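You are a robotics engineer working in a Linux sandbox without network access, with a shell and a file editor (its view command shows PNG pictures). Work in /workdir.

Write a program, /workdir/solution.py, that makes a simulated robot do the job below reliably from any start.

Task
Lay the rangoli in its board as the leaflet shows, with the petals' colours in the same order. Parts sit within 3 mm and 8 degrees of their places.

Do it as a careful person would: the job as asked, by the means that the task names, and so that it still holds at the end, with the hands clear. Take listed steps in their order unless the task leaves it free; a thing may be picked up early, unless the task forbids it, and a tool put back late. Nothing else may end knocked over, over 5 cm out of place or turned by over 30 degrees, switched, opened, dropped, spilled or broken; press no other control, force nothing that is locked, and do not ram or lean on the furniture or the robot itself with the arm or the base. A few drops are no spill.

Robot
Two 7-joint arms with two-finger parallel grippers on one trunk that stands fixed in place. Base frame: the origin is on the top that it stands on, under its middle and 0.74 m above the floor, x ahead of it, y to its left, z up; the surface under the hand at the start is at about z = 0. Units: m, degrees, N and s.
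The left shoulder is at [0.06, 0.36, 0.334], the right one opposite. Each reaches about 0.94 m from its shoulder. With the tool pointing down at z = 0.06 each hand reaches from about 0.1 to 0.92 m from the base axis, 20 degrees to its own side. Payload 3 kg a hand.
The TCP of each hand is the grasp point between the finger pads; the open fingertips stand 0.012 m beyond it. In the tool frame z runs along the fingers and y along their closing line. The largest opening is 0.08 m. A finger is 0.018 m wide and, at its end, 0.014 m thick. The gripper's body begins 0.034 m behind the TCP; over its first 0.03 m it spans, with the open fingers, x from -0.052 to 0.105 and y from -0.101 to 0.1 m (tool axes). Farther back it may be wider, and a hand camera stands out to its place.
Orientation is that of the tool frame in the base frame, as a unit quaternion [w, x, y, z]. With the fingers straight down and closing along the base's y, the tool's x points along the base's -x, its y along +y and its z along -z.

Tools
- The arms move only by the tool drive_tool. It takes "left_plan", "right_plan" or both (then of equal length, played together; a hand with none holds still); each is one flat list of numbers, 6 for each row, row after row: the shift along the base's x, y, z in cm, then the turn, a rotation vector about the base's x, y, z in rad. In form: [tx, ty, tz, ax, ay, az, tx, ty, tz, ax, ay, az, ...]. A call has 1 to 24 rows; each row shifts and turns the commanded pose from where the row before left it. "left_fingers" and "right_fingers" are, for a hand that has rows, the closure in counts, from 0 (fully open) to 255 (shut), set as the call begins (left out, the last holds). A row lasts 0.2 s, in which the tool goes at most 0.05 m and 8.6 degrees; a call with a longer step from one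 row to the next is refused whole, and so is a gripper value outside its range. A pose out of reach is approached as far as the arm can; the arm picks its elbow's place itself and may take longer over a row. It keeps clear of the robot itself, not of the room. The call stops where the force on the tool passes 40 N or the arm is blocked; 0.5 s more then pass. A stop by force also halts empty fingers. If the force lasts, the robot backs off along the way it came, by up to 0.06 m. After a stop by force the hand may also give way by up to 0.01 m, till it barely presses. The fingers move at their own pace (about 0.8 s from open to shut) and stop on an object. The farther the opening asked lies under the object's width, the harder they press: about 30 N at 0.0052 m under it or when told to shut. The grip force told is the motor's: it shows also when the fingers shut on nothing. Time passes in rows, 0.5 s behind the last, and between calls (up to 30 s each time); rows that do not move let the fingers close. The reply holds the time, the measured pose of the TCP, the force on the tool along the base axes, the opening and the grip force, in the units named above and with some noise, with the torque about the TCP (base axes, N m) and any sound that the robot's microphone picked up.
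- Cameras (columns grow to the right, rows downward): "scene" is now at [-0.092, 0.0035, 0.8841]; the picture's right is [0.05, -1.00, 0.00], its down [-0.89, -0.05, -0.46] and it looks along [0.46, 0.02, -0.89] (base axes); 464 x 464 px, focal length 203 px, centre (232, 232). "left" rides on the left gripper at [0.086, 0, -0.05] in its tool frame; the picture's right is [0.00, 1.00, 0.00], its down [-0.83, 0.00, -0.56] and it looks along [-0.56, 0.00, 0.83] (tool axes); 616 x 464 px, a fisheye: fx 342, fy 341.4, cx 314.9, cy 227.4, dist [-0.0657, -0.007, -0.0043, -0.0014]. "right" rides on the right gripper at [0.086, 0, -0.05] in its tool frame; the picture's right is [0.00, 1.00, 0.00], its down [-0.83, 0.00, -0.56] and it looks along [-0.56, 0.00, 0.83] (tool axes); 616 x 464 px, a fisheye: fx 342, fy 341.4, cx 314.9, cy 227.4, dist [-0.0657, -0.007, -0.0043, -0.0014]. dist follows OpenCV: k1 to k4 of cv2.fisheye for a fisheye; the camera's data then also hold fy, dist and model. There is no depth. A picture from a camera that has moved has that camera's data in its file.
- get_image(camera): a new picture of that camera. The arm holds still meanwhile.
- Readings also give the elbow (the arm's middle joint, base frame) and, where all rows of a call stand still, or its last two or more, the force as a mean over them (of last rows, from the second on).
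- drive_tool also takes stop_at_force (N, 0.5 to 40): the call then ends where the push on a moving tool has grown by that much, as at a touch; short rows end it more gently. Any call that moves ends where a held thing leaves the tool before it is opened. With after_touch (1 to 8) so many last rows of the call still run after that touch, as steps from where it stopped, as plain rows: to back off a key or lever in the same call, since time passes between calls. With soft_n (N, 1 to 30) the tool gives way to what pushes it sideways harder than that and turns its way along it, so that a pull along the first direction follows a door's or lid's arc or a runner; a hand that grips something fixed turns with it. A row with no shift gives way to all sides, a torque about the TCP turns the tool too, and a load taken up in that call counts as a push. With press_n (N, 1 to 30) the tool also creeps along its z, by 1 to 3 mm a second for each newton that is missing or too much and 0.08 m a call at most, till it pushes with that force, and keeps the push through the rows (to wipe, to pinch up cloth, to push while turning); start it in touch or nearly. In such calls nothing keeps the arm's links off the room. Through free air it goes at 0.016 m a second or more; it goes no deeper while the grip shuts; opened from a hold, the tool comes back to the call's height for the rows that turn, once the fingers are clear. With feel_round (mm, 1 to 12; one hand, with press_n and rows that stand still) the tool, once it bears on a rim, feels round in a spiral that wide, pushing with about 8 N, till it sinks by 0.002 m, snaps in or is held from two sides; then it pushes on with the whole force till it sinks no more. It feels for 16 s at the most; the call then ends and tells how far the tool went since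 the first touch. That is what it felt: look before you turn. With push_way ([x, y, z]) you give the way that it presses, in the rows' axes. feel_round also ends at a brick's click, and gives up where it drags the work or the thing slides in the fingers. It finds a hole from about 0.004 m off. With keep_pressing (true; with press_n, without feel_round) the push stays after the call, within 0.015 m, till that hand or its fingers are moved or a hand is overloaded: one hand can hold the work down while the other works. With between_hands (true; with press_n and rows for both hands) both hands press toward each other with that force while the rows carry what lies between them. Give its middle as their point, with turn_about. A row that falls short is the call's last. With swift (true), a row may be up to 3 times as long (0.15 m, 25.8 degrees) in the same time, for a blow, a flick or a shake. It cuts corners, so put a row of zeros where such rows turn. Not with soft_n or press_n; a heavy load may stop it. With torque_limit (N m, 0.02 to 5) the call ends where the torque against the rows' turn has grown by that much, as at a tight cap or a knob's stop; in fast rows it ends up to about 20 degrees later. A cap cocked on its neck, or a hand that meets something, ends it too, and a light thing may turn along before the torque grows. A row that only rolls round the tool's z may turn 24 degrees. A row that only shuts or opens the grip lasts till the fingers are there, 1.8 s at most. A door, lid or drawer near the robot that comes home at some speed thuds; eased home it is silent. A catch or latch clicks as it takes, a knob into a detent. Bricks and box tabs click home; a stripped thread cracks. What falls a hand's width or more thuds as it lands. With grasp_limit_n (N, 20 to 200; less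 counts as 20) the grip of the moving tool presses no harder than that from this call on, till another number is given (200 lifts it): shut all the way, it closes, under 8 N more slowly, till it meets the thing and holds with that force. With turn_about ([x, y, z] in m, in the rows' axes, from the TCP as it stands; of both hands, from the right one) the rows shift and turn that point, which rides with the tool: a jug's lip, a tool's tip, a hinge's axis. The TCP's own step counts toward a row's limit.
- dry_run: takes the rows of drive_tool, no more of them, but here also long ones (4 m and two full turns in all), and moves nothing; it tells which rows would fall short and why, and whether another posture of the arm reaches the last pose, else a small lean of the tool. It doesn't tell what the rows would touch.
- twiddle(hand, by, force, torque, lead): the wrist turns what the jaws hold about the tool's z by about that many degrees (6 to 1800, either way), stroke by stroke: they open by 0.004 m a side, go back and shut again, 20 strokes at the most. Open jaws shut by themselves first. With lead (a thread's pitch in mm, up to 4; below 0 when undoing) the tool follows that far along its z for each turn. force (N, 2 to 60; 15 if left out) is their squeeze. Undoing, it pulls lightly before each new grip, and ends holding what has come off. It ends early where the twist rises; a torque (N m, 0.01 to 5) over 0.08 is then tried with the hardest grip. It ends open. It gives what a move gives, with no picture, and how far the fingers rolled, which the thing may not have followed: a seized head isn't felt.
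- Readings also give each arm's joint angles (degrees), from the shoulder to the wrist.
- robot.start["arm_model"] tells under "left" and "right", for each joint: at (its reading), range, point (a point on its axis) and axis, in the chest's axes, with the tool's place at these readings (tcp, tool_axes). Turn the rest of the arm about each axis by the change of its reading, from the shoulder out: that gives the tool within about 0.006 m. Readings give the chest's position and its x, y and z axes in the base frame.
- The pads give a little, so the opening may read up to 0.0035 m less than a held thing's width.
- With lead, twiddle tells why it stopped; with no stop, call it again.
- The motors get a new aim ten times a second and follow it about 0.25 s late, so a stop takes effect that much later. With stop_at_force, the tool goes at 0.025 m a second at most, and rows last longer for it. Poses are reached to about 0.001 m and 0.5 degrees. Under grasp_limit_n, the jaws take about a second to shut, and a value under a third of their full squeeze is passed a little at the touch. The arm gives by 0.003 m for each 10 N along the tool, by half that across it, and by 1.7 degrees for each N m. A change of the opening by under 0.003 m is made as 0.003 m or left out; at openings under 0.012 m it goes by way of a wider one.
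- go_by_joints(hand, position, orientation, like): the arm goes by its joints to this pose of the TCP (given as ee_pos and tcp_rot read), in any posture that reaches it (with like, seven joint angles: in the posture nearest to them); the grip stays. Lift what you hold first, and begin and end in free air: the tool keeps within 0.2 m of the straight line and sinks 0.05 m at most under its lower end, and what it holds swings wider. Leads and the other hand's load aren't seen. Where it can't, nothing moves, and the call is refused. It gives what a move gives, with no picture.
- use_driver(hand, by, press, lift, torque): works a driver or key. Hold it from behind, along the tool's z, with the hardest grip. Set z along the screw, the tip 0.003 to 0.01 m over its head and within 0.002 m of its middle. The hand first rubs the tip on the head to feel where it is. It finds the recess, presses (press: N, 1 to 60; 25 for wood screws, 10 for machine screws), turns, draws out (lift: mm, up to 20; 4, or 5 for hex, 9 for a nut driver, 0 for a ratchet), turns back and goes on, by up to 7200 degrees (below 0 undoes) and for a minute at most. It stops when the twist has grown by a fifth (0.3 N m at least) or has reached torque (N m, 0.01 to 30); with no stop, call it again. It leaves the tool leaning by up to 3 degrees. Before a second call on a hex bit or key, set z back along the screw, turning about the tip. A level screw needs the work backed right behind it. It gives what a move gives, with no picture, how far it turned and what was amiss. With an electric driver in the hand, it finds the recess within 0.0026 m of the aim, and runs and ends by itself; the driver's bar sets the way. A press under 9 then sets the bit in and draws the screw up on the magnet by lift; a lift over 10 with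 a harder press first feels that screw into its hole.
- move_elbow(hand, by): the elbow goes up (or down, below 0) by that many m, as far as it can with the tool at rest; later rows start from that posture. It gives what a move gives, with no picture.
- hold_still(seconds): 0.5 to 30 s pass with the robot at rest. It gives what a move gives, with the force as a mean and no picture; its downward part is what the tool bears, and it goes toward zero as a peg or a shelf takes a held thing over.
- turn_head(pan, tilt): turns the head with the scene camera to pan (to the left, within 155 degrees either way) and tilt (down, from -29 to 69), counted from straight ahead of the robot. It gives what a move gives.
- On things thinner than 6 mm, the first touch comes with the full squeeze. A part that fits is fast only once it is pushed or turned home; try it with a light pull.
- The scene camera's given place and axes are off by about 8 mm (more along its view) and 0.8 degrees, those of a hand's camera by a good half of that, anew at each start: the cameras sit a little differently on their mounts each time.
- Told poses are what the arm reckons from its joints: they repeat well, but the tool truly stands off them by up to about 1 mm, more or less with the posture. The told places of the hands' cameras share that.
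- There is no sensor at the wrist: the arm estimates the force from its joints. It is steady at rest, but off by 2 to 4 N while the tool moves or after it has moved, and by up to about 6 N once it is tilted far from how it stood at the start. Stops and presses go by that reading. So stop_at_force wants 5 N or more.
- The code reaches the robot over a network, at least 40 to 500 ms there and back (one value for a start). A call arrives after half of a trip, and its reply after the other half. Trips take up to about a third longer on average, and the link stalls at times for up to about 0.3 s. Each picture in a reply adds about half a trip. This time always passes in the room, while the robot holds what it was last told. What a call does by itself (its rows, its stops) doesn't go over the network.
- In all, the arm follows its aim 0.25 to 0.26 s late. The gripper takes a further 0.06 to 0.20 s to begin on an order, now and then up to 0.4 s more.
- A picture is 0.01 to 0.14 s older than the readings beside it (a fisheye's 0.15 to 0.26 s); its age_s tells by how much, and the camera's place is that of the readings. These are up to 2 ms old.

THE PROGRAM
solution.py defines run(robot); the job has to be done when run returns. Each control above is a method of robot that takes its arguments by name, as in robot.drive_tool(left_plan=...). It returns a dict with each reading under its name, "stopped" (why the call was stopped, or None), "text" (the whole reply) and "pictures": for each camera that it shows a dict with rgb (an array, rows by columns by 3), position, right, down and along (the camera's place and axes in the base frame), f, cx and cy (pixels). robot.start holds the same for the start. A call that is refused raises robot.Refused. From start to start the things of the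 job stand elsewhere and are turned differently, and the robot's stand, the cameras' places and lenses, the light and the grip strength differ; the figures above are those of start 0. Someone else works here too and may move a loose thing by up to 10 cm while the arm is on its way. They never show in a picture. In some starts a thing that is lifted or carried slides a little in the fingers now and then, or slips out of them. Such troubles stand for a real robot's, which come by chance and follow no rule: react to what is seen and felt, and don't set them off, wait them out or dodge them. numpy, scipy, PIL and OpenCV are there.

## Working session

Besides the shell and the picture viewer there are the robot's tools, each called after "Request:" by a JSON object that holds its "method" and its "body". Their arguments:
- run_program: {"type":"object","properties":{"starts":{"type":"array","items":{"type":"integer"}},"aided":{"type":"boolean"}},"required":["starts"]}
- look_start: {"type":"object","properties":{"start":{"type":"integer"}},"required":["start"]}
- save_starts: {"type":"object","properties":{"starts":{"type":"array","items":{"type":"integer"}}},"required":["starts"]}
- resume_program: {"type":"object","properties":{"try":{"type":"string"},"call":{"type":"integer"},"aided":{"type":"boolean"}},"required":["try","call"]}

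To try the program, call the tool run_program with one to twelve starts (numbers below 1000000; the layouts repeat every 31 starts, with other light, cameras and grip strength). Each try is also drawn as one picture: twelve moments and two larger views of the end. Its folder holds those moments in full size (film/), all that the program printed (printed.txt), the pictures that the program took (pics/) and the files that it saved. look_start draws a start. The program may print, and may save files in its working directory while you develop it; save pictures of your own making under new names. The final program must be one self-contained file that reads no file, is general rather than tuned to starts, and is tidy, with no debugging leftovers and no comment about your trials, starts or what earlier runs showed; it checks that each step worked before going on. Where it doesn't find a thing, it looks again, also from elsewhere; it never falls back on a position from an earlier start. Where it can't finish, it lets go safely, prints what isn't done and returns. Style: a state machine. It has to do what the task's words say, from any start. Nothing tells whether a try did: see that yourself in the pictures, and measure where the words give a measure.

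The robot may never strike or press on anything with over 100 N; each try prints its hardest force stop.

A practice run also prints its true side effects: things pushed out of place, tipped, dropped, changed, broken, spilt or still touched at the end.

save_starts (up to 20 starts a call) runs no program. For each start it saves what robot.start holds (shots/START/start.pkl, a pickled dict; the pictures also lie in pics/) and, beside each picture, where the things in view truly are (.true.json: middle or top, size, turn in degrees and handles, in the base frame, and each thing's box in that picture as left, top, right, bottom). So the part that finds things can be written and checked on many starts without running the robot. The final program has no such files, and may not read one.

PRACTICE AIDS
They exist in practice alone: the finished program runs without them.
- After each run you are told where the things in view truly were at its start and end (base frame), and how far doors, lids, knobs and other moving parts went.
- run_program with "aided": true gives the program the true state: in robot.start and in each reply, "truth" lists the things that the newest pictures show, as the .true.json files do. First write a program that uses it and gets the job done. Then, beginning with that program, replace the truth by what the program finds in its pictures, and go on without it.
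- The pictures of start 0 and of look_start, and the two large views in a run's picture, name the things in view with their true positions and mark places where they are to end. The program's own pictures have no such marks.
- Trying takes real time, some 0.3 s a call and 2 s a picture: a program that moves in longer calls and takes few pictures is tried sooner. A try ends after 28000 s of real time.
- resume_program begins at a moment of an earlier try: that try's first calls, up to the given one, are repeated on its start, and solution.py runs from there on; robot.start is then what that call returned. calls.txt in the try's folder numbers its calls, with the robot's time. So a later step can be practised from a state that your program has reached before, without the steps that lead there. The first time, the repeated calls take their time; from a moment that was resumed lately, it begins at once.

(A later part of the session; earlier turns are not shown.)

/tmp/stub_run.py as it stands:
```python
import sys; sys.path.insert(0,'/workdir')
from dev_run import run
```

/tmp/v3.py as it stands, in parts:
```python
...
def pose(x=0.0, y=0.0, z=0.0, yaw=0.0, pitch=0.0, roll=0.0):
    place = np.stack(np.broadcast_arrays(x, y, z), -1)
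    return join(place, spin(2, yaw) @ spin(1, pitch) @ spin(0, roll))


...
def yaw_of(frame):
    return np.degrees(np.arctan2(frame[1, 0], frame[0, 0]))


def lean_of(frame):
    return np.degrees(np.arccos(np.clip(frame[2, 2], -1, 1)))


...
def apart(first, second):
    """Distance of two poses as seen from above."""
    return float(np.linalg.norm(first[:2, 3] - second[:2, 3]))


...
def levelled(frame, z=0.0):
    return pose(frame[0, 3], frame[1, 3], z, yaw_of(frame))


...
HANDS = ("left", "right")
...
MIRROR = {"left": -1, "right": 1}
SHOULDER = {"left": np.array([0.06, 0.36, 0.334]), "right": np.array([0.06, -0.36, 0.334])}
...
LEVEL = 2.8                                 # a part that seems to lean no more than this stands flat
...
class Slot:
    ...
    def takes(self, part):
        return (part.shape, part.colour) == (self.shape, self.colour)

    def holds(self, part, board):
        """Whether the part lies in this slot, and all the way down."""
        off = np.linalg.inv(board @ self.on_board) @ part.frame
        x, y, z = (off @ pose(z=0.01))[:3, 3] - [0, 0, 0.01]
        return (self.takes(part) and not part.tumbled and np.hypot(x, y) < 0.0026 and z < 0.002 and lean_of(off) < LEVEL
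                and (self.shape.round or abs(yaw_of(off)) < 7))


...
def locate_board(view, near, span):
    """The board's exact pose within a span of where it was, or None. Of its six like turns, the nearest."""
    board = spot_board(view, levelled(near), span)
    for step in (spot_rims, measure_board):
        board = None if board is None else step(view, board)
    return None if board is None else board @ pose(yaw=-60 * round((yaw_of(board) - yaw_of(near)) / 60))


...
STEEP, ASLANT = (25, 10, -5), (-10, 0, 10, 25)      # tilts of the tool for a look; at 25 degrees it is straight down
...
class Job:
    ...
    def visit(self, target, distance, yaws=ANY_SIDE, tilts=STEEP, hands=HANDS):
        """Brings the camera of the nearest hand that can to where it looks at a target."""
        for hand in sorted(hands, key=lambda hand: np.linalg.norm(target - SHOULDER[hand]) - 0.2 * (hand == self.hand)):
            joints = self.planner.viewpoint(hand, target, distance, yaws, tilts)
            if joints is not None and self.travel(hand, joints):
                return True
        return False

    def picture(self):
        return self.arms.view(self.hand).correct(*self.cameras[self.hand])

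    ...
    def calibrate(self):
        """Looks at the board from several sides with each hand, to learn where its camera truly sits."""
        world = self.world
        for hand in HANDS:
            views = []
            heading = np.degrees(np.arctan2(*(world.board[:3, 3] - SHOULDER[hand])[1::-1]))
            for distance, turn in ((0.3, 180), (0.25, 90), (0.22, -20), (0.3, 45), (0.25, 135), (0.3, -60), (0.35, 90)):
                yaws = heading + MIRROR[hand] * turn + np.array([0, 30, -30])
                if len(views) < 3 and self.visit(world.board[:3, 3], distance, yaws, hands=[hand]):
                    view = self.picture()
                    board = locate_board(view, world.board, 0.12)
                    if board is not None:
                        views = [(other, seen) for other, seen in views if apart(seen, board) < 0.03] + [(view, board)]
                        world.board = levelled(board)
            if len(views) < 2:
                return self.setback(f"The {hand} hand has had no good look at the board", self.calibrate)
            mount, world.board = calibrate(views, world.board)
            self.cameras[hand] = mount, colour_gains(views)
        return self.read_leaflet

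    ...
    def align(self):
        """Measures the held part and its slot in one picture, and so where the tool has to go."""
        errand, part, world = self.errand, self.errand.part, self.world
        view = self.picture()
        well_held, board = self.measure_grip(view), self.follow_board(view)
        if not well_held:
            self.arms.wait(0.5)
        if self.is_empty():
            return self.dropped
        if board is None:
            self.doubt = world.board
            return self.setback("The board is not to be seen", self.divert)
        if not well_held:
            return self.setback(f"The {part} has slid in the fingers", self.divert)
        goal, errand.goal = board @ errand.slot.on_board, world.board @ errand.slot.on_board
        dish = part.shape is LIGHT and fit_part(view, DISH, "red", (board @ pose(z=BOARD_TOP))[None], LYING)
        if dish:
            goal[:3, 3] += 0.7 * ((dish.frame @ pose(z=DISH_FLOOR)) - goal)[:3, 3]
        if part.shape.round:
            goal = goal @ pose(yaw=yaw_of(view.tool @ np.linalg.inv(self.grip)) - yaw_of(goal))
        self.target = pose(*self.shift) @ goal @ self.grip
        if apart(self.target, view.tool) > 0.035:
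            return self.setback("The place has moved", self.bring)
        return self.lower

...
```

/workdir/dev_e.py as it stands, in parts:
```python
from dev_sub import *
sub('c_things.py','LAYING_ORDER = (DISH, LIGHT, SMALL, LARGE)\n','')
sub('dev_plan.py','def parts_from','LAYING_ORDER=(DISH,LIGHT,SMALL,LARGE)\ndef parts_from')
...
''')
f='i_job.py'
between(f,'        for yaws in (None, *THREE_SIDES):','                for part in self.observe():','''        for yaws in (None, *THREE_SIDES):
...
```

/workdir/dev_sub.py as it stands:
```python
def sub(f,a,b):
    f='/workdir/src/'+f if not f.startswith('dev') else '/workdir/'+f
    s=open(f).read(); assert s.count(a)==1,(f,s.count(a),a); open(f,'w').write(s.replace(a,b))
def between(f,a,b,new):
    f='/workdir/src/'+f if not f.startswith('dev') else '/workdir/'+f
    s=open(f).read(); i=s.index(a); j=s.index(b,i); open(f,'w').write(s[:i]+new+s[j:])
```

```bash
cd /workdir && cat src/e_planner.py
```

```text
# ---------------------------------------------------------------- planning

CARRY_HEIGHT = 0.10         # of the tool, over the table and over the board
LOOK_ABOVE = 0.05           # the last look at a part is taken this far above its grip
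TRAVEL_GAP = 0.012          # kept on top of the margins while the arm goes by its joints
AWKWARD = 7.5               # from this cost on, it may be better to set a part aside and take it anew
PICKING_PLAYS = (0.009, 0.006, 0.004, 0.0025)       # between each open finger and the part
RIGHTING_TILTS = (0, 15, -15, 30, -28, 45, 55)
PARKED = np.array([28.0, -22.0, -82.0, 112.0, -22.0, 70.0, -45.0])


@dataclass(eq=False)
class Grip:
    on_part: np.ndarray     # the tool in the part's frame
    width: float
    cost: float


@dataclass(eq=False)
class Reach:
    """A tool pose at the table, with the postures that stand above it and can go down to it."""
    grip: Grip
    tool: np.ndarray
    top: np.ndarray
    opening: float
    joints: np.ndarray
    costs: np.ndarray


@dataclass(eq=False)
class Errand:
    """A part, the hand and grip that take it, and where it goes: a slot or a free spot."""
    part: Part
    hand: str
    pick: Reach
    pick_joints: np.ndarray
    goal: np.ndarray
    slot: Slot
    cost: float


def tips_below(tilt):
    """How far the fingertips' lowest corner lies under the TCP."""
    return FINGERTIP * np.cos(np.radians(tilt)) + FINGER_HALF_WIDTH * abs(np.sin(np.radians(tilt)))


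def grip_at(shape, yaw, tilt, bare, offset=0.0, cost=0.0):
    """A grip at a part's waist, or offset along the pads, that leaves so much of its foot bare."""
    waist = pose(x=shape.waist, yaw=yaw) @ pose(x=offset)
    outline = carry(np.linalg.inv(waist), shape.outline())
    pinched = outline[np.abs(outline[:, 0]) < FINGER_HALF_WIDTH + 0.002, 1]
    height = bare + tips_below(tilt) * (1 - 0.004 * abs(tilt) * (shape is not LIGHT))
    place = pose(y=(pinched.min() + pinched.max()) / 2, z=height)
    return Grip(waist @ place @ pose(pitch=tilt) @ DOWNWARD, np.ptp(pinched), cost + abs(tilt) / 9)


@cache
def laying_grips(shape):
    """Groups of grips that serve to lay a part; a round part may change its grip within a group."""
    if shape.round:
        return [[grip_at(shape, yaw, tilt, shape.bare) for yaw in range(0, 360, 15)]
                for tilt in ((0,) if shape is LIGHT else (0, 15, -15))]
    return [[grip_at(shape, yaw, tilt, shape.bare, 0.002 * np.cos(np.radians(yaw)))]
            for tilt in (0, 15, -15) for yaw in (0, 180)]


@cache
def shifting_grips(shape):
    """Groups of grips that serve to move a part out of a tight place, the safest first."""
    groups = []
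    for tilt in (0, -15, 15, -24, -30, 30, 45):
        for offset in (0, -0.005, 0.005, 0.009 * np.sign(tilt))[:4 if abs(tilt) > 20 else 3]:
            grips = [grip_at(shape, yaw, tilt, 0.005, offset,
                             200 * abs(offset) + (0 if shape.round else min(abs(wrap(yaw, 180)) / 10, 4)))
                     for yaw in range(0, 360, 10)]
            groups += [grips] if shape.round else [[grip] for grip in grips]
    return sorted(groups, key=lambda group: group[0].cost)


def pinches_of(part):
    """Ways to close level jaws on a part that lies anyhow: by its walls or by its faces.

    Each is a level pose midway between the jaws, their width, how far above that pose they find a hold, and a cost.
    """
    shape, hull = part.shape, carry(part.frame, part.shape.hull())
    wall = abs(part.frame[2, 2]) * shape.height / 2
    pinches = [(pose(shape.waist * abs(np.cos(np.radians(yaw))), 0, shape.height / 2, yaw), wall,
                0 if shape.round else 3 * bool(yaw % 90)) for yaw in range(0, 360, 15 if shape.round else 30)]
    if shape is not LIGHT:
        pinches += [(pose(shape.waist / 2, 0, shape.height / 2, roll=roll), shape.width / 3, 0) for roll in (90, -90)]
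    for pinch, hold, cost in pinches:
        middle, closing = (part.frame @ pinch)[:3, 3], (part.frame @ pinch)[:3, 1]
        if abs(closing[2]) < (0.15 if shape.round and hold == wall else 0.72):
            level = pose(*middle, yaw=np.degrees(np.arctan2(-closing[0], closing[1])))
            across = carry(np.linalg.inv(level), hull)[:, 1]
            width = np.ptp(across)
            yield (level @ pose(y=across.min() + width / 2), width, hold - abs(closing[2]) * width / 2,
                   cost + 4 * abs(closing[2]) + 20 * width)


def righted(shape, grip, tilt):
    """The pose of a held part just over the table when the tool has this tilt, and the cost of letting it go there."""
    tool = pose(pitch=tilt) @ DOWNWARD
    frame, balls = tool @ np.linalg.inv(grip.on_part), hand_balls(grip.width)
    part_low = carry(frame, shape.hull())[:, 2].min()
    low = min(part_low, (carry(tool, balls[:, :3])[:, 2] - balls[:, 3]).min() - 0.0035)
    on_end = 0 if shape.round else abs(frame[2, 0])
    turns_left = np.interp(lean_of(frame), (0, 30, 70, 100, 125, 180), (0, 0.2, 0.9, 1.1, 1.9, 2.1))
    return raised(frame, -low), 10 * turns_left + abs(tilt) / 30 + 150 * (part_low - low) + 2 * on_end


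def alike(first, second):
    return apart(first, second) < 0.02 and np.abs(first - second)[:3, :3].max() < 0.2


def cheapest(errands):
    return min(filter(None, errands), key=lambda errand: errand.cost, default=None)


class Planner:
    def __init__(self, world, joints_of, can_take):
        self.world = world
        self.joints_of = joints_of
        self.can_take = can_take    # asks the controller whether a hand may be at a pose at all
        self.failed = []            # hand, tool pose and posture that the robot could not take
        self.mishaps = []           # hand and tool pose with which a part could not be laid
        self.random = np.random.default_rng(0)

    def free_postures(self, hand, tool, other_joints=PARKED):
        joints = postures(hand, tool)
        failed = [posture for name, other, posture in self.failed if name == hand and alike(other, tool)]
        for failed_joints in failed:
            joints = joints[joint_distance(joints, failed_joints) > 0.4 * len(failed) ** 2]
        joints = joints[np.argsort(awkwardness(joints))[:60]]
        return joints[self.world.arm_gap(hand, joints, other_joints) > 0]

    def reach(self, hand, grip, tool, above, plays, without):
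        """How the hand gets down to a tool pose, with the first finger play that has room; or None."""
        if np.linalg.norm(tool[:2, 3] - SHOULDER[hand][:2]) > 0.93:
            return None
        column = np.array([tool, raised(tool, 0.012), raised(tool, above - 0.02)])
        for play in plays:
            opening = min(grip.width + 2 * play, FULL_OPENING)
            gap = self.world.hand_gap(column, hand_balls(opening), without).min()
            if gap >= 0:
                break
        else:
            return None
        low = self.free_postures(hand, tool)
        if not len(low):
            return None
        aside = np.vstack([np.zeros(3), circle(TRAVEL_GAP + 0.001, 0, 12)])
        tops = pose(*aside.T) @ raised(tool, above)
        top = tops[np.minimum(self.world.hand_gap(tops, hand_balls(opening), without), TRAVEL_GAP).argmax()]
        high = self.free_postures(hand, top)
        if not len(high):
            return None
        step = joint_distance(high[:, None], low[None])
        costs = awkwardness(high) + (awkwardness(low) + 4 * step + 1e3 * (step > 0.3)).min(1)
        best = np.argsort(costs)[:8]
        best = best[costs[best] < 1e3]
        squeeze = max(0.02 - column_gap(tool, hand_balls(opening)), 0)
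        if not len(best) or (squeeze and not self.can_take(hand, tool)):
            return None
        mishaps = sum(name == hand and alike(other, tool) for name, other in self.mishaps)
        extra = 150 * (plays[0] - play) + 75 * squeeze + 1.5 * mishaps
        return Reach(grip, tool, top, opening, high[best], costs[best] / 2 + extra)

    def pick_reach(self, hand, part, grip):
        return self.reach(hand, grip, part.frame @ grip.on_part, LOOK_ABOVE, PICKING_PLAYS, [part])

    def place_reach(self, hand, part, grip, goal):
        tool = goal @ grip.on_part
        beneath = [other for other in self.world.parts if other.shape is DISH and apart(other.frame, goal) < 0.01]
        return self.reach(hand, grip, tool, max(CARRY_HEIGHT - tool[2, 3], 0.06), (0.004, 0.002), (part, *beneath))

    def hover(self, hand, part, grip, goal):
        """The best posture above a goal from which a held part can be set down there, and its reach."""
        best, best_cost = (None, None), np.inf
        for turn in range(0, 360, 5) if part.shape.round or part.tumbled else (0,):
            reach = self.place_reach(hand, part, grip, moved_to(goal, goal[:2, 3], turn))
            if reach:
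                costs = reach.costs + joint_distance(reach.joints, self.joints_of(hand))
                if costs.min() < best_cost:
                    best, best_cost = (reach.joints[costs.argmin()], reach), costs.min()
        return best

    def errands(self, part, hand, groups, goals):
        """For each group of grips and each goal (pose, slot), the cheapest errand if there is one."""
        for group in groups:
            picks = [reach for grip in group if (reach := self.pick_reach(hand, part, grip))]
            if not picks:
                continue
            for goal, slot in goals:
                best = None
                for place in filter(None, (self.place_reach(hand, part, grip, goal) for grip in group)):
                    for pick in picks:
                        costs = (pick.costs + 0.3 * joint_distance(pick.joints, self.joints_of(hand))
                                 + (place.costs + joint_distance(pick.joints[:, None], place.joints[None])).min(1))
                        if best is None or costs.min() + pick.grip.cost < best.cost:
                            best = Errand(part, hand, pick, pick.joints[costs.argmin()], goal, slot,
                                          costs.min() + pick.grip.cost)
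                if best:
                    yield best

    def laying(self, part, slots, working_hand):
        """The best errand that takes the part straight to one of the slots, or None."""
        goals = [(self.world.board @ slot.on_board, slot) for slot in slots if slot.takes(part) and not part.tumbled]
        best = None
        for group in laying_grips(part.shape):
            for hand in HANDS:
                change = 0.8 * (hand != working_hand)
                if best is None or best.cost > group[0].cost + change:
                    for errand in self.errands(part, hand, [group], goals):
                        errand.cost += change
                        if best is None or errand.cost < best.cost:
                            best = errand
        return best

    def shifting(self, part, slots, spots):
        """The best errand that takes the part to a free spot, or None. Its cost includes laying it from there."""
        if part.tumbled or self.world.on_board(part):
            return self.righting(part, spots)

        @cache
        def laying_cost(x, y, yaw):
            frame, part.frame = part.frame, pose(x, y, yaw=yaw)
            errand = self.laying(part, slots, None)
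            part.frame = frame
            return errand.cost if errand else np.inf

        layers = [hand for hand in HANDS if any(
            self.place_reach(hand, part, grip, self.world.board @ slot.on_board)
            for slot in slots if slot.takes(part) for group in laying_grips(part.shape) for grip in group)]
        if not layers:
            return None
        spots = {hand: self.spots_for(part, spots, hand, layers, part.frame[:2, 3]) for hand in HANDS}
        yaws = yaw_of(part.frame) + np.array([0] if part.shape.round else [0, 45, -45, 90, -90])
        best, tries = None, 0
        for group in shifting_grips(part.shape):
            if best and (best.cost < group[0].cost + 5 or tries > 5):
                break
            for hand in HANDS:
                goals = [(pose(*spot, yaw=yaw), None) for spot in spots[hand] for yaw in yaws]
                errands = sorted(self.errands(part, hand, [group], goals), key=lambda errand: errand.cost)
                tries += bool(errands)
                for errand in errands:
                    if best is None or errand.cost + 1.5 < best.cost:
                        errand.cost += laying_cost(*errand.goal[:2, 3], yaw_of(errand.goal))
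                        if errand.cost < (best.cost if best else np.inf):
                            best = errand
        return best

    def righting_grips(self, part):
        """For each pinch, tilt and place along the pads, the lowest grips for which there is room."""
        hull = carry(part.frame, part.shape.hull()[::4])
        for level, width, hold, cost in pinches_of(part):
            for tilt, aside in grid(RIGHTING_TILTS, (0, 0.004, -0.004, 0.008, -0.008)):
                lifts = np.arange(0, max(hold + tips_below(tilt) - 0.002, 0.001), 0.002)
                tools = level @ pose(x=aside, z=lifts, pitch=tilt) @ DOWNWARD
                under_palm = carry(np.linalg.inv(tools), hull)[..., 2].min(1) > -PALM_DEPTH
                free = [under_palm & (self.world.hand_gap(tools, hand_balls(width + 2 * play), [part]) >= 0)
                        for play in (PICKING_PLAYS[1], PICKING_PLAYS[-1])]
                for lowest in {some.argmax() for some in free if some.any()}:
                    yield Grip(np.linalg.inv(part.frame) @ tools[lowest], width,
                               cost + abs(tilt) / 30 + 150 * lifts[lowest] + 300 * abs(aside))

    def righting(self, part, spots):
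        """The best errand that takes a part from anyhow to a free spot, turned as far upright as one grip allows."""
        spots = {hand: self.spots_for(part, spots, hand, [hand], part.frame[:2, 3]) for hand in HANDS}
        choices = [(grip, *righted(part.shape, grip, tilt))
                   for grip in self.righting_grips(part) for tilt in RIGHTING_TILTS]
        errands = []
        for grip, frame, cost in sorted(choices, key=lambda choice: choice[0].cost + choice[2]):
            for hand in HANDS:
                goals = [(moved_to(frame, spot, turn), None) for spot in spots[hand][:2] for turn in range(0, 360, 45)]
                errand = cheapest(self.errands(part, hand, [[grip]], goals))
                if errand:
                    errand.cost += cost
                    errands.append(errand)
            if len(errands) > 8:
                break
        return cheapest(errands)

    def spots_for(self, part, spots, hand, next_hands, near):
        """A few bare spots with room for the fingers, near a place and at an easy distance from the arms."""
        points = np.column_stack([spots, np.full(len(spots), 0.012)])
        posts = posts_of(other for other in self.world.parts if other is not part)
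        posts.append((*self.world.board[:2, 3], BOARD_RADIUS - 0.005, 1))
        room = np.minimum(to_posts(points, posts), self.world.to_tall(points) - 0.06)
        to_arm = {name: np.linalg.norm(spots - SHOULDER[name][:2], axis=1) for name in HANDS}
        strain = {name: 4 * np.clip(np.abs(to_arm[name] - 0.52) - 0.17, 0, None) for name in HANDS}
        cost = (np.linalg.norm(spots - near, axis=1) + 8 * np.clip(0.075 - room, 0, None)
                + strain[hand] + 2 * np.min([strain[name] for name in next_hands], 0)
                + 6 * np.clip(0.27 - np.minimum(*to_arm.values()), 0, None))
        usable = (room > part.shape.length / 2 + 0.018) & (to_trunk(points) > 0.14)
        chosen = []
        for spot in spots[usable][np.argsort(cost[usable])]:
            if len(chosen) < 4 and all(np.linalg.norm(spot - other) > 0.1 for other in chosen):
                chosen.append(spot)
        return chosen

    def viewpoint(self, hand, target, distance, yaws, tilts):
        """The best posture whose camera has the target in the clear middle of its picture, or None."""
        best, best_cost = None, np.inf
        for rank, tilt in enumerate(tilts):
            for yaw in yaws:
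                tool = pose(*target, yaw=yaw, pitch=tilt) @ DOWNWARD @ pose(*-(CAMERA_ON_TOOL + distance * SIGHT_LINE))
                if self.world.hand_gap(tool, hand_balls(FULL_OPENING)) > 0.02:
                    joints = self.free_postures(hand, tool)
                    costs = awkwardness(joints) + joint_distance(joints, self.joints_of(hand)) + 0.4 * rank
                    if len(joints) and costs.min() < best_cost:
                        best, best_cost = joints[costs.argmin()], costs.min()
        return best

    def lookouts(self, hand, height):
        """Easy postures all round an arm's column from which its camera looks down."""
        found = []
        for azimuth, radius in grid(np.arange(-110, 111, 22), (0.3, 0.42, 0.56)):
            for yaw, tilt in ((180, 25), (180, 0), (0, 0), (90, 10), (-90, 10)):
                tool = (pose(*SHOULDER[hand][:2], yaw=azimuth) @ pose(x=radius, z=height, yaw=yaw, pitch=tilt)
                        @ DOWNWARD @ pose(*-CAMERA_ON_TOOL))
                over_table = tool[0, 3] > -0.05 and abs(tool[1, 3]) < 0.8
                if over_table and self.world.hand_gap(tool, hand_balls(FULL_OPENING)) > 0.02:
                    found += [joints for joints in self.free_postures(hand, tool)[:1] if awkwardness(joints) < 1.2]
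        return found

    def route(self, hand, goal, opening, load=None):
        """Postures from the present one to the goal, with free straight ways in joint space between them.

        load: balls of a held part in the tool frame. It is carried low and level where that can be done.
        """
        start, other = self.joints_of(hand), self.joints_of(OTHER[hand])
        balls = hand_balls(opening) if load is None else np.vstack([hand_balls(opening), load])
        ends = tool_pose(hand, np.array([start, goal]))

        def slack(joints):
            return np.stack([self.world.arm_gap(hand, joints, other),
                             self.world.hand_gap(tool_pose(hand, joints), balls) - TRAVEL_GAP], -1)

        allowed = np.minimum(slack(np.array([start, goal])).min(0) - 0.001, 0)

        def free(joints):
            return (slack(joints) >= allowed).all(-1)

        def way(first, second):
            return np.linspace(first, second, int(np.abs(second - first).max() / 2) + 3)

        direct = way(start, goal)
        if free(direct).all() and (load is None or tool_pose(hand, direct)[:, 2, 3].max() < ends[:, 2, 3].max() + 0.04):
            return [goal]
        for spread in (0, 18, 40):
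            nodes = self.waypoints(hand, start, goal, spread)
            nodes = np.vstack([start, goal, nodes[free(nodes)]])
            lengths = joint_distance(nodes[:, None], nodes[None])
            costs = lengths + 0.1
            if load is not None:
                tool = tool_pose(hand, nodes)
                burden = 8 * np.clip(tool[:, 2, 3] - CARRY_HEIGHT, 0, None) + 3 * (1 + tool[:, 2, 2])
                costs += lengths * (burden[:, None] + burden[None] + lengths)
            path = self.shortest_path(nodes, costs, lambda i, j: (slack(way(nodes[i], nodes[j])) - allowed).min(-1))
            if path:
                return list(nodes[path[1:]])
        return None

    @staticmethod
    def shortest_path(nodes, costs, slack_along):
        """From node 0 to node 1. Ways are tried only when they lie on the best path that is left."""
        checked, spans = set(), nodes[None] - nodes[:, None]
        for _ in range(200):
            before = dijkstra(costs, indices=1, return_predecessors=True)[1]
            if before[0] < 0:
                break
            path = [0]
            while path[-1] != 1:
                path.append(before[path[-1]])
            for i, j in zip(path, path[1:]):
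                slack = np.zeros(1) if (i, j) in checked else slack_along(i, j)
                if slack.min() < 0:
                    blocked = (nodes[i] + spans[i, j] * slack.argmin() / (len(slack) - 1) - nodes)[:, None]
                    share = np.clip((blocked * spans).sum(-1) / ((spans ** 2).sum(-1) + 1e-9), 0, 1)
                    costs[joint_distance(share[..., None] * spans, blocked) < -0.7 * slack.min()] = 0
                    costs[i, j] = costs[j, i] = 0
                    break
                checked.add((i, j))
            else:
                return path
        return None

    def waypoints(self, hand, start, goal, spread):
        """Postures near the straight way between two others: swung round the column, raised, or scattered."""
        column = SHOULDER[hand][:2]
        ends = tool_pose(hand, np.array([start, goal]))[:, :3, 3]
        offsets = ends[:, :2] - column
        polar = np.column_stack([np.linalg.norm(offsets, axis=1), np.arctan2(offsets[:, 1], offsets[:, 0]), ends[:, 2]])
        nodes = []
        for share in np.linspace(0, 1, 7):
            between = start + share * (goal - start)
            tool = tool_pose(hand, between)
            radius, azimuth, height = polar[0] + share * (polar[1] - polar[0])
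            for out, up in grid((0, -0.1, 0.05, 0.15), (0, 0.04, 0.12, 0.28)):
                tool[:3, 3] = *(column + (radius + out) * np.array([np.cos(azimuth), np.sin(azimuth)])), height + up
                joints = postures(hand, tool)
                if len(joints):
                    nodes.append(joints[joint_distance(joints, between).argmin()])
        if spread:
            nodes += list(np.linspace(start, goal, 250) + self.random.normal(0, spread, (250, 7)))
        return np.clip(np.reshape(nodes, (-1, 7)), JOINT_LOW, JOINT_HIGH)
```

```bash
cd /workdir && cat dev_run.py; ls runs/025_start54 runs/025_start54/pics | head -40; cat runs/025_start54/printed.txt; cat runs/025_start48/printed.txt; cat dev_pics.py
```

```text
import sys,time,contextlib,traceback,pickle
sys.path.insert(0,'/workdir')
import rangoli
from rangoli import *
from dev_plan import parts_from
from dev_log import Logged
np.set_printoptions(precision=3,suppress=True,linewidth=200)
def things(R):
    T=R.truth
    return (T['things'] if isinstance(T,dict) else T) or []
def nearest(R,part,frame):
    c=[p for p in parts_from(things(R)) if (p.shape,p.colour)==(part.shape,part.colour)]
    return min(c,key=lambda p:apart(p.frame,frame)) if c else None
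def diff(p,frame,shape):
    return '%s %s'%(((frame-p.frame)[:3,3]*1000).round(1), '' if shape.round else round(wrap(yaw_of(frame)-yaw_of(p.frame)),1)) if p else 'none'
def traced(job,R,hook=None):
    state=job.stand_back; t0=time.time()
    while state:
        if hook: state=hook(job,R,state)
        name=state.__name__; R.tag=name; e=job.errand; n=len(R.log)-1
        if name=='approach': print(f'[{n}] {time.time()-t0:.0f}s',e.part,e.part.frame[:2,3],e.hand,'->',e.slot or e.goal[:2,3],'tilt',round(180-lean_of(e.pick.tool)),e.pick_joints.round(),*(('RIGHTING w%.0f z%.0f tilt2 %.0f lean %.0f>%.0f'%(e.pick.grip.width*1e3,e.pick.tool[2,3]*1e3,180-lean_of(e.goal@e.pick.grip.on_part),lean_of(e.part.frame),lean_of(e.goal)),) if e.part.tumbled else ()))
        elif name not in('grasp','bring','align','lower','release','check','choose'): print(f'[{n}] {time.time()-t0:.0f}s',name)
        looks=job.grip
        try: nxt=state()
        except (GiveUp,R.Refused) as t:
            print('GIVING UP',t); nxt=None if state==job.finish else job.finish
        if name=='calibrate':
            print('     mounts',[(m[:3,3]*1000).round(1) for m,_ in job.cameras.values()],'board',job.world.board[:2,3])
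        if name=='survey': print('     mug',job.world.mug,'bare',job.bare.sum(),'parts',len(job.world.parts))
        if R.truth:
            if name in('examine','search'):
                T=[t for t in things(R) if t.get('tilt',0)>4 and any(k in t['name'] for k in('petal','dish','light'))]
                if T: print('     TRUE',[(t['name'],t['centre'],t['tilt']) for t in T],'FIT',[(str(p),carry(p.frame,np.array([[0,0,.01]]))[0].round(3).tolist(),round(lean_of(p.frame))) for p in job.loose_parts() if lean_of(p.frame)>4 or p.tumbled])
            if name=='grasp' and e.part.tumbled: print('     width',job.arms.width(job.hand))
            if name=='approach' and nxt==job.grasp: print('     seen-true',diff(nearest(R,e.part,e.part.frame),e.part.frame,e.part.shape))
            if name=='align' and job.holding:
                f=job.arms.tool(job.hand)@np.linalg.inv(job.grip); print('     held-true',diff(nearest(R,e.part,f),f,e.part.shape),'lean %.1f'%lean_of(f),'target-nominal',((job.target@np.linalg.inv(job.grip)-e.goal)[:3,3]*1000).round(1) if job.target is not None else '')
        if name=='align':
            D=looks@np.linalg.inv(job.grip); a=Rotation.from_matrix(D[:3,:3]).as_euler('ZYX',degrees=True)
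            if np.abs(D[:3,3]).max()>.002 or lean_of(D)>3.5 or (abs(a[0])>5 and not e.part.shape.round): print('     SLID',(D[:3,3]*1000).round(1),a.round(1))
        if name=='lower': print('     down',((job.arms.tool(job.hand)-job.target)[:3,3]*1000).round(1),job.arms.reading[job.hand+'_contact_force'])
        state=nxt
    print('clock',job.arms.reading['clock'],'calls',len(R.log),'setbacks',job.setbacks,f'{time.time()-t0:.0f}s')
def run(robot,hook=None):
    R=Logged(robot)
    with open('out.txt','w',buffering=1) as f, contextlib.redirect_stdout(f):
        try: traced(Job(R),R,hook)
        except BaseException: traceback.print_exc(file=f)
        finally: R.save()
    print(''.join(open('out.txt').readlines()[-2:]))
runs/025_start54:
calls.txt
film
film.png
pics
printed.txt
solution.py

runs/025_start54/pics:
000_left.json
000_left.png
000_right.json
000_right.png
000_scene.json
000_scene.png
009_scene.json
009_scene.png
014_left.json
014_left.png
016_left.json
016_left.png
019_left.json
019_left.png
026_right.json
026_right.png
029_right.json
029_right.png
031_right.json
031_right.png
034_right.json
034_right.png
036_right.json
036_right.png
039_right.json
039_right.png
042_right.json
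042_right.png
045_right.json
045_right.png
048_right.json
The leaflet's petals, anticlockwise: green, yellow, green, yellow, green, yellow, orange, blue, pink, orange, blue, pink
To be laid: yellow small petal, yellow small petal, red lamp dish, white tea light, green small petal, green small petal, green small petal, yellow small petal, orange large petal, pink large petal, blue large petal, blue large petal, pink large petal, orange large petal
Laid: the red lamp dish in the middle
The white tea light has been set aside for a better grip
The board has been moved
Laid: the white tea light in the middle
The board has been moved
Laid: the yellow small petal at 60 degrees
Laid: the green small petal at 0 degrees
Laid: the green small petal at 120 degrees
Laid: the yellow small petal at -60 degrees
Laid: the yellow small petal at 180 degrees
The green small petal has been set aside for a better grip
The board has been moved
Laid: the green small petal at -120 degrees
Laid: the blue large petal at 90 degrees
Laid: the orange large petal at 30 degrees
Laid: the pink large petal at 150 degrees
Laid: the orange large petal at -150 degrees
Laid: the blue large petal at -90 degrees
The pink large petal has been set aside for a better grip
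Laid: the pink large petal at -30 degrees
The board has been moved
The rangoli is laid
The leaflet's petals, anticlockwise: green, yellow, green, yellow, green, yellow, orange, blue, pink, orange, blue, pink
To be laid: red lamp dish, green small petal, white tea light, green small petal, green small petal, yellow small petal, yellow small petal, yellow small petal, orange large petal, orange large petal, pink large petal, pink large petal, blue large petal, blue large petal
Laid: the red lamp dish in the middle
Laid: the white tea light in the middle
The fingers have not got hold of the yellow small petal
Laid: the yellow small petal at 60 degrees
Laid: the green small petal at 0 degrees
Laid: the green small petal at 120 degrees
Laid: the yellow small petal at 180 degrees
The green small petal has been set aside for a better grip
Laid: the green small petal at -120 degrees
The yellow small petal has to be taken in another way
The yellow small petal has been set aside for a better grip
Laid: the yellow small petal at -60 degrees
Laid: the orange large petal at 30 degrees
Laid: the blue large petal at 90 degrees
Laid: the pink large petal at 150 degrees
Laid: the orange large petal at -150 degrees
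Laid: the blue large petal at -90 degrees
The pink large petal has been set aside for a better grip
Laid: the pink large petal at -30 degrees
The yellow small petal at -60 degrees is not seen to lie right
The rangoli has to be mended
Laid: the yellow small petal at -60 degrees
The rangoli is laid
"""views of a run from its saved pictures (no log needed)"""
from dev_held import *
import json
from PIL import Image
MOUNT=join(CAMERA_ON_TOOL,np.array([[0,1,0],[-np.cos(np.radians(34)),0,-np.sin(np.radians(34))],[-np.sin(np.radians(34)),0,np.cos(np.radians(34))]]).T)
def pics(run,opening=.04):
    s=int(run.split('start')[1]); w=world_from(truth(s%31)); V=[]
    for f in sorted(glob.glob(f'runs/{run}/pics/*.png')):
        i,c=os.path.basename(f)[:-4].split('_')[:2]
        if c not in HANDS or int(i)==0: continue
        p=json.load(open(f[:-4]+'.json')); p['rgb']=np.array(Image.open(f).convert('RGB'))
        v=View(p); v=View(p,c,v.told@np.linalg.inv(MOUNT),opening); v.i=int(i); V.append(v)
    for h in HANDS:
        seen=[(v,b) for v in [v for v in V if v.hand==h][:3] if (b:=locate_board(v,w.board,.08)) is not None]
        m,w.board=calibrate(seen,w.board); g=colour_gains(seen)
        for v in V:
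            if v.hand==h: v.correct(m,g)
    return w,V
```

```bash
cd /workdir && cp solution.py /tmp/v3.py && cp -r src /tmp/src_v3 && cat > /tmp/edit1.py <<'EOF'
import sys; sys.path.insert(0,'/workdir')
from dev_sub import *
between('i_job.py','''        """Looks at the board from several sides with each hand''','''            if len(views) < 2:''',
'''        """Looks at the board from several sides and slants with each hand, to learn where its camera truly sits."""
        world = self.world
        for hand in HANDS:
            views = []
            heading = np.degrees(np.arctan2(*(world.board[:3, 3] - SHOULDER[hand])[1::-1]))
            for distance, turn, tilts in ((0.3, 180, STEEP), (0.25, 90, ASLANT), (0.22, -20, STEEP), (0.25, 0, ASLANT),
                                          (0.3, 45, STEEP), (0.25, 135, ASLANT), (0.3, -60, STEEP), (0.35, 90, STEEP)):
                yaws = heading + MIRROR[hand] * turn + np.array([0, 30, -30])
                if len(views) < 4 and self.visit(world.board[:3, 3], distance, yaws, tilts, [hand]):
                    view = self.picture()
                    board = locate_board(view, world.board, 0.12)
                    if board is not None:
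                        views = [(other, seen) for other, seen in views if apart(seen, board) < 0.03] + [(view, board)]
                        world.board = levelled(board)
''')
sub('c_things.py','''        return (self.takes(part) and not part.tumbled and np.hypot(x, y) < 0.0026 and z < 0.002 and lean_of(off) < LEVEL
                and (self.shape.round or abs(yaw_of(off)) < 7))
''','''        seated = z < 0.002 if self.shape.round else z < 0.0014 and abs(yaw_of(off)) < 7
        return self.takes(part) and not part.tumbled and seated and np.hypot(x, y) < 0.0026 and lean_of(off) < LEVEL
''')
sub('i_job.py','''            goal = goal @ pose(yaw=yaw_of(view.tool @ np.linalg.inv(self.grip)) - yaw_of(goal))
''','''            goal = goal @ pose(yaw=yaw_of(view.tool @ np.linalg.inv(self.grip)) - yaw_of(goal))
        else:
            goal = goal @ pose(x=-0.0005)               # a petal's tip has the least room in its pocket
''')
EOF
python /tmp/edit1.py && sh build.sh && awk 'length>120' rangoli.py; python -c "import rangoli"; cp /tmp/stub_run.py solution.py; cat dev_log.py
```

```text
import pickle,time,numpy as np
class Logged:
    """records every call and reply"""
    def __init__(s,robot,verbose=True):
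        s._r=robot; s.start=robot.start; s.Refused=robot.Refused; s.log=[('start',{},robot.start)]; s.truth=robot.start.get('truth'); s.verbose=verbose; s.tag=None
    def __getattr__(s,name):
        f=getattr(s._r,name)
        def call(**kw):
            try: r=f(**kw)
            except s.Refused as e:
                s.log.append((name,kw,('refused',str(e)))); print('   REFUSED',name,kw.get('hand'),np.round(kw.get('position',0),3),np.round(kw.get('like',0)),str(e)[:200]); raise
            if r.get('truth'): s.truth=r['truth']
            r=dict(r); r['tag']=s.tag
            s.log.append((name,kw,r))
            if r.get('stopped'): print('   STOPPED',name,r['stopped'][:75])
            if name=='dry_run' and 'short' in r['text'] and len(kw[next(iter(kw))])>6: print('   DRY',r['text'][:300])
            if name=='go_by_joints':
                d=np.abs(np.array(r[kw['hand']+'_joint angles'])-kw['like']).max()
                if d>8: print('   posture off by',round(d),np.round(kw['like']),r[kw['hand']+'_joint angles'])
            return r
        return call
    def save(s): pickle.dump(s.log,open('log.pkl','wb'))
```

Request:
{"method": "run_program", "body": {"starts": [54,48,52,43,5,17], "aided": true}}

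```text
start 54: the program ran to its end; ended at 801 s after 402 calls; force stops 0; side effects: none; picture: runs/026_start54/film.png
truly, at the start (base frame, m): rangoli board middle [0.323, -0.245, 0.012], turned 89.0 degrees; small yellow petal middle [0.469, -0.648, 0.01], turned 20.0 degrees; small green petal middle [0.361, -0.498, 0.01], turned -86.0 degrees; small yellow petal middle [0.468, -0.46, 0.01], turned 178.0 degrees; small green petal middle [0.261, -0.584, 0.01], turned 98.0 degrees; small yellow petal middle [0.365, -0.608, 0.01], turned -16.0 degrees; small green petal middle [0.281, -0.669, 0.01], turned -125.0 degrees; large pink petal middle [0.098, -0.038, 0.01], turned -171.0 degrees; large orange petal middle [0.42, 0.007, 0.01], turned 37.0 degrees; large blue petal middle [0.561, 0.025, 0.01], turned 138.0 degrees; large pink petal middle [0.438, 0.154, 0.01], turned -102.0 degrees; large orange petal middle [0.304, 0.24, 0.01], turned 29.0 degrees; large blue petal middle [0.259, 0.147, 0.01], turned -39.0 degrees; lamp dish middle [0.072, -0.536, 0.01], turned -2.0 degrees; tea light middle [0.303, -0.458, 0.017], turned -51.0 degrees; leaflet middle [0.656, -0.25, 0.133], turned -91.0 degrees
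truly, at the end (base frame, m): rangoli board middle [0.323, -0.245, 0.012], turned 89.0 degrees; small yellow petal middle [0.375, -0.216, 0.027], turned 30.0 degrees; small green petal middle [0.374, -0.274, 0.027], turned -31.0 degrees; small yellow petal middle [0.273, -0.216, 0.027], turned 149.0 degrees; small green petal middle [0.272, -0.274, 0.027], turned -151.0 degrees; small yellow petal middle [0.321, -0.304, 0.027], turned -91.0 degrees; small green petal middle [0.324, -0.186, 0.027], turned 89.0 degrees; large pink petal middle [0.374, -0.336, 0.027], turned -61.0 degrees; large orange petal middle [0.428, -0.247, 0.027], turned -1.0 degrees; large blue petal middle [0.376, -0.154, 0.027], turned 60.0 degrees; large pink petal middle [0.272, -0.154, 0.027], turned 119.0 degrees; large orange petal middle [0.218, -0.244, 0.027], turned 179.0 degrees; large blue petal middle [0.27, -0.335, 0.027], turned -121.0 degrees; lamp dish middle [0.324, -0.244, 0.027], turned 52.0 degrees; tea light middle [0.324, -0.244, 0.048], turned -143.0 degrees
The rangoli is laid
clock 801.1 calls 403 setbacks 5 749s

start 48: the program ran to its end; ended at 579 s after 353 calls; force stops 0; side effects: none; picture: runs/026_start48/film.png
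truly, at the start (base frame, m): rangoli board middle [0.365, -0.25, 0.012], turned -90.0 degrees; small yellow petal middle [0.236, -0.703, 0.01], turned 145.0 degrees; small green petal middle [0.139, -0.529, 0.01], turned 55.0 degrees; small yellow petal middle [0.285, -0.461, 0.01], turned 19.0 degrees; small green petal middle [0.596, -0.544, 0.01], turned 172.0 degrees; small yellow petal middle [0.149, -0.263, 0.01], turned -12.0 degrees; small green petal middle [0.287, -0.534, 0.01], turned -13.0 degrees; large pink petal middle [0.538, -0.007, 0.01], turned -82.0 degrees; large orange petal middle [0.273, 0.053, 0.01], turned 98.0 degrees; large blue petal middle [0.369, 0.286, 0.01], turned 172.0 degrees; large pink petal middle [0.101, 0.008, 0.01], turned -147.0 degrees; large orange petal middle [0.365, -0.039, 0.01], turned -26.0 degrees; large blue petal middle [0.609, 0.143, 0.01], turned -83.0 degrees; lamp dish middle [0.503, -0.463, 0.01], turned 136.0 degrees; tea light middle [0.388, -0.505, 0.017], turned 52.0 degrees; leaflet middle [0.681, -0.27, 0.133], turned -89.0 degrees
truly, at the end (base frame, m): rangoli board middle [0.365, -0.25, 0.012], turned -90.0 degrees; small yellow petal middle [0.416, -0.221, 0.027], turned 30.0 degrees; small green petal middle [0.365, -0.192, 0.027], turned 91.0 degrees; small yellow petal middle [0.314, -0.221, 0.027], turned 150.0 degrees; small green petal middle [0.314, -0.28, 0.027], turned -150.0 degrees; small yellow petal middle [0.364, -0.31, 0.027], turned -90.0 degrees; small green petal middle [0.416, -0.28, 0.027], turned -30.0 degrees; large pink petal middle [0.312, -0.16, 0.027], turned 120.0 degrees; large orange petal middle [0.26, -0.25, 0.027], turned 180.0 degrees; large blue petal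 middle [0.313, -0.341, 0.027], turned -120.0 degrees; large pink petal middle [0.418, -0.342, 0.027], turned -60.0 degrees; large orange petal middle [0.47, -0.25, 0.027], turned 0.0 degrees; large blue petal middle [0.418, -0.159, 0.027], turned 60.0 degrees; lamp dish middle [0.365, -0.251, 0.027], turned 155.0 degrees; tea light middle [0.364, -0.251, 0.048], turned 38.0 degrees
The rangoli is laid
clock 579.1 calls 354 setbacks 3 578s

start 52: the program ran to its end; ended at 714 s after 365 calls; force stops 0; side effects: none; picture: runs/026_start52/film.png
truly, at the start (base frame, m): rangoli board middle [0.365, -0.097, 0.012], turned 89.0 degrees; small yellow petal middle [0.288, -0.314, 0.01], turned -173.0 degrees; small yellow petal middle [0.409, -0.341, 0.01], turned 177.0 degrees; small green petal middle [0.295, -0.534, 0.01], turned -43.0 degrees; small green petal middle [0.37, -0.425, 0.01], turned -103.0 degrees; large pink petal middle [0.34, 0.157, 0.01], turned 65.0 degrees; large orange petal middle [0.131, 0.023, 0.01], turned -157.0 degrees; large blue petal middle [0.265, 0.388, 0.01], turned -172.0 degrees; large pink petal middle [0.473, 0.119, 0.01], turned -144.0 degrees; large orange petal middle [0.552, 0.22, 0.01], turned 102.0 degrees; large blue petal middle [0.31, 0.302, 0.01], turned 129.0 degrees; lamp dish middle [0.203, -0.316, 0.01], turned 96.0 degrees; enamel mug middle [0.68, 0.42, 0.04], turned -78.0 degrees; leaflet middle [0.636, -0.077, 0.133], turned -90.0 degrees; notebook middle [0.66, -0.64, 0.007], turned -107.0 degrees
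truly, at the end (base frame, m): rangoli board middle [0.365, -0.097, 0.012], turned 89.0 degrees; small yellow petal middle [0.364, -0.157, 0.027], turned -92.0 degrees; small green petal middle [0.313, -0.125, 0.027], turned -152.0 degrees; small yellow petal middle [0.315, -0.067, 0.027], turned 149.0 degrees; small green petal middle [0.415, -0.128, 0.027], turned -32.0 degrees; small yellow petal middle [0.416, -0.07, 0.027], turned 29.0 degrees; small green petal middle [0.366, -0.039, 0.027], turned 89.0 degrees; large pink petal middle [0.415, -0.191, 0.027], turned -62.0 degrees; large orange petal middle [0.26, -0.095, 0.027], turned 179.0 degrees; large blue petal middle [0.31, -0.186, 0.027], turned -121.0 degrees; large pink petal middle [0.315, -0.005, 0.027], turned 118.0 degrees; large orange petal middle [0.47, -0.101, 0.027], turned -2.0 degrees; large blue petal middle [0.42, -0.008, 0.027], turned 59.0 degrees; lamp dish middle [0.365, -0.098, 0.027], turned -6.0 degrees; tea light middle [0.364, -0.098, 0.048], turned -71.0 degrees
The rangoli is laid
clock 713.8 calls 366 setbacks 4 660s

start 43: the program ran to its end; ended at 612 s after 365 calls; force stops 0; side effects: none; picture: runs/026_start43/film.png
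truly, at the start (base frame, m): rangoli board middle [0.343, 0.018, 0.012], turned -91.0 degrees; small yellow petal middle [0.282, -0.194, 0.01], turned -129.0 degrees; small green petal middle [0.11, -0.031, 0.01], turned -126.0 degrees; small yellow petal middle [0.122, -0.162, 0.01], turned 103.0 degrees; small green petal middle [0.174, -0.281, 0.01], turned -130.0 degrees; small yellow petal middle [0.548, -0.319, 0.01], turned 128.0 degrees; small green petal middle [0.277, -0.482, 0.01], turned 21.0 degrees; large pink petal middle [0.362, 0.459, 0.01], turned 151.0 degrees; large orange petal middle [0.098, 0.185, 0.01], turned -86.0 degrees; large blue petal middle [0.335, 0.351, 0.01], turned 151.0 degrees; large pink petal middle [0.214, 0.262, 0.01], turned -96.0 degrees; large orange petal middle [0.464, 0.367, 0.01], turned 61.0 degrees; large blue petal middle [0.379, 0.246, 0.01], turned -60.0 degrees; lamp dish middle [0.352, -0.353, 0.01], turned -170.0 degrees; tea light middle [0.37, -0.251, 0.017], turned 116.0 degrees; leaflet middle [0.622, 0.001, 0.133], turned -91.0 degrees
truly, at the end (base frame, m): rangoli board middle [0.343, 0.018, 0.012], turned -91.0 degrees; small yellow petal middle [0.342, -0.041, 0.027], turned -91.0 degrees; small green petal middle [0.344, 0.077, 0.027], turned 89.0 degrees; small yellow petal middle [0.292, 0.048, 0.027], turned 150.0 degrees; small green petal middle [0.291, -0.01, 0.027], turned -151.0 degrees; small yellow petal middle [0.395, 0.047, 0.027], turned 29.0 degrees; small green petal middle [0.393, -0.012, 0.027], turned -31.0 degrees; large pink petal middle [0.393, -0.074, 0.027], turned -61.0 degrees; large orange petal middle [0.237, 0.019, 0.027], turned 179.0 degrees; large blue petal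 middle [0.289, -0.072, 0.027], turned -121.0 degrees; large pink petal middle [0.291, 0.11, 0.027], turned 119.0 degrees; large orange petal middle [0.448, 0.016, 0.027], turned -1.0 degrees; large blue petal middle [0.396, 0.109, 0.027], turned 59.0 degrees; lamp dish middle [0.343, 0.017, 0.027], turned -151.0 degrees; tea light middle [0.344, 0.018, 0.048], turned 128.0 degrees; yellow mould cover middle [0.32, -1.02, 0.011], turned -90.0 degrees
The rangoli is laid
clock 611.9 calls 366 setbacks 5 599s

start 5: the program ran to its end; ended at 619 s after 359 calls; force stops 0; side effects: none; picture: runs/026_start5/film.png
truly, at the start (base frame, m): rangoli board middle [0.365, -0.25, 0.012], turned -90.0 degrees; small yellow petal middle [0.376, -0.68, 0.01], turned -167.0 degrees; small green petal middle [0.399, -0.479, 0.01], turned 97.0 degrees; small yellow petal middle [0.366, -0.549, 0.01], turned -65.0 degrees; small green petal middle [0.116, -0.621, 0.01], turned 30.0 degrees; small yellow petal middle [0.302, -0.503, 0.01], turned 154.0 degrees; small green petal middle [0.191, -0.623, 0.01], turned -3.0 degrees; large pink petal middle [0.294, 0.11, 0.01], turned 171.0 degrees; large orange petal middle [0.273, -0.032, 0.01], turned 65.0 degrees; large blue petal middle [0.154, 0.025, 0.01], turned -139.0 degrees; large pink petal middle [0.576, 0.078, 0.01], turned -96.0 degrees; large orange petal middle [0.439, 0.134, 0.01], turned 153.0 degrees; large blue petal middle [0.369, -0.004, 0.01], turned -43.0 degrees; lamp dish middle [0.446, -0.607, 0.01], turned -68.0 degrees; tea light middle [0.613, -0.49, 0.017], turned 147.0 degrees; leaflet middle [0.681, -0.204, 0.133], turned -88.0 degrees
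truly, at the end (base frame, m): rangoli board middle [0.365, -0.25, 0.012], turned -90.0 degrees; small yellow petal middle [0.416, -0.221, 0.027], turned 30.0 degrees; small green petal middle [0.365, -0.191, 0.027], turned 90.0 degrees; small yellow petal middle [0.365, -0.309, 0.027], turned -90.0 degrees; small green petal middle [0.416, -0.279, 0.027], turned -30.0 degrees; small yellow petal middle [0.314, -0.22, 0.027], turned 151.0 degrees; small green petal middle [0.314, -0.279, 0.027], turned -149.0 degrees; large pink petal middle [0.418, -0.341, 0.027], turned -60.0 degrees; large orange petal middle [0.47, -0.251, 0.027], turned 0.0 degrees; large blue petal middle [0.312, -0.341, 0.027], turned -120.0 degrees; large pink petal middle [0.313, -0.16, 0.027], turned 120.0 degrees; large orange petal middle [0.26, -0.25, 0.027], turned -180.0 degrees; large blue petal middle [0.418, -0.159, 0.027], turned 60.0 degrees; lamp dish middle [0.365, -0.25, 0.027], turned -23.0 degrees; tea light middle [0.364, -0.25, 0.048], turned 129.0 degrees
The rangoli is laid
clock 618.9 calls 360 setbacks 4 611s

start 17: the program ran to its end; ended at 638 s after 375 calls; force stops 0; side effects: none; picture: runs/026_start17/film.png
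truly, at the start (base frame, m): rangoli board middle [0.365, -0.25, 0.012], turned -90.0 degrees; small yellow petal middle [0.236, -0.703, 0.01], turned 145.0 degrees; small green petal middle [0.14, -0.529, 0.01], turned 55.0 degrees; small yellow petal middle [0.285, -0.461, 0.01], turned 19.0 degrees; small green petal middle [0.596, -0.544, 0.01], turned 172.0 degrees; small yellow petal middle [0.149, -0.263, 0.01], turned -12.0 degrees; small green petal middle [0.287, -0.534, 0.01], turned -13.0 degrees; large pink petal middle [0.538, -0.007, 0.01], turned -82.0 degrees; large orange petal middle [0.273, 0.053, 0.01], turned 98.0 degrees; large blue petal middle [0.369, 0.286, 0.01], turned 172.0 degrees; large pink petal middle [0.101, 0.008, 0.01], turned -147.0 degrees; large orange petal middle [0.365, -0.039, 0.01], turned -26.0 degrees; large blue petal middle [0.609, 0.143, 0.01], turned -83.0 degrees; lamp dish middle [0.503, -0.463, 0.01], turned 136.0 degrees; tea light middle [0.388, -0.505, 0.017], turned 52.0 degrees; leaflet middle [0.681, -0.27, 0.133], turned -89.0 degrees
truly, at the end (base frame, m): rangoli board middle [0.365, -0.25, 0.012], turned -90.0 degrees; small yellow petal middle [0.416, -0.22, 0.027], turned 30.0 degrees; small green petal middle [0.365, -0.191, 0.027], turned 90.0 degrees; small yellow petal middle [0.365, -0.309, 0.027], turned -90.0 degrees; small green petal middle [0.314, -0.28, 0.027], turned -150.0 degrees; small yellow petal middle [0.315, -0.221, 0.027], turned 150.0 degrees; small green petal middle [0.417, -0.279, 0.027], turned -30.0 degrees; large pink petal middle [0.313, -0.159, 0.027], turned 120.0 degrees; large orange petal middle [0.26, -0.25, 0.027], turned 180.0 degrees; large blue petal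 middle [0.313, -0.342, 0.027], turned -120.0 degrees; large pink petal middle [0.418, -0.341, 0.027], turned -60.0 degrees; large orange petal middle [0.471, -0.25, 0.027], turned 0.0 degrees; large blue petal middle [0.418, -0.158, 0.027], turned 60.0 degrees; lamp dish middle [0.364, -0.25, 0.027], turned 165.0 degrees; tea light middle [0.364, -0.249, 0.048], turned 30.0 degrees
The rangoli is laid
clock 638.2 calls 376 setbacks 6 639s
```

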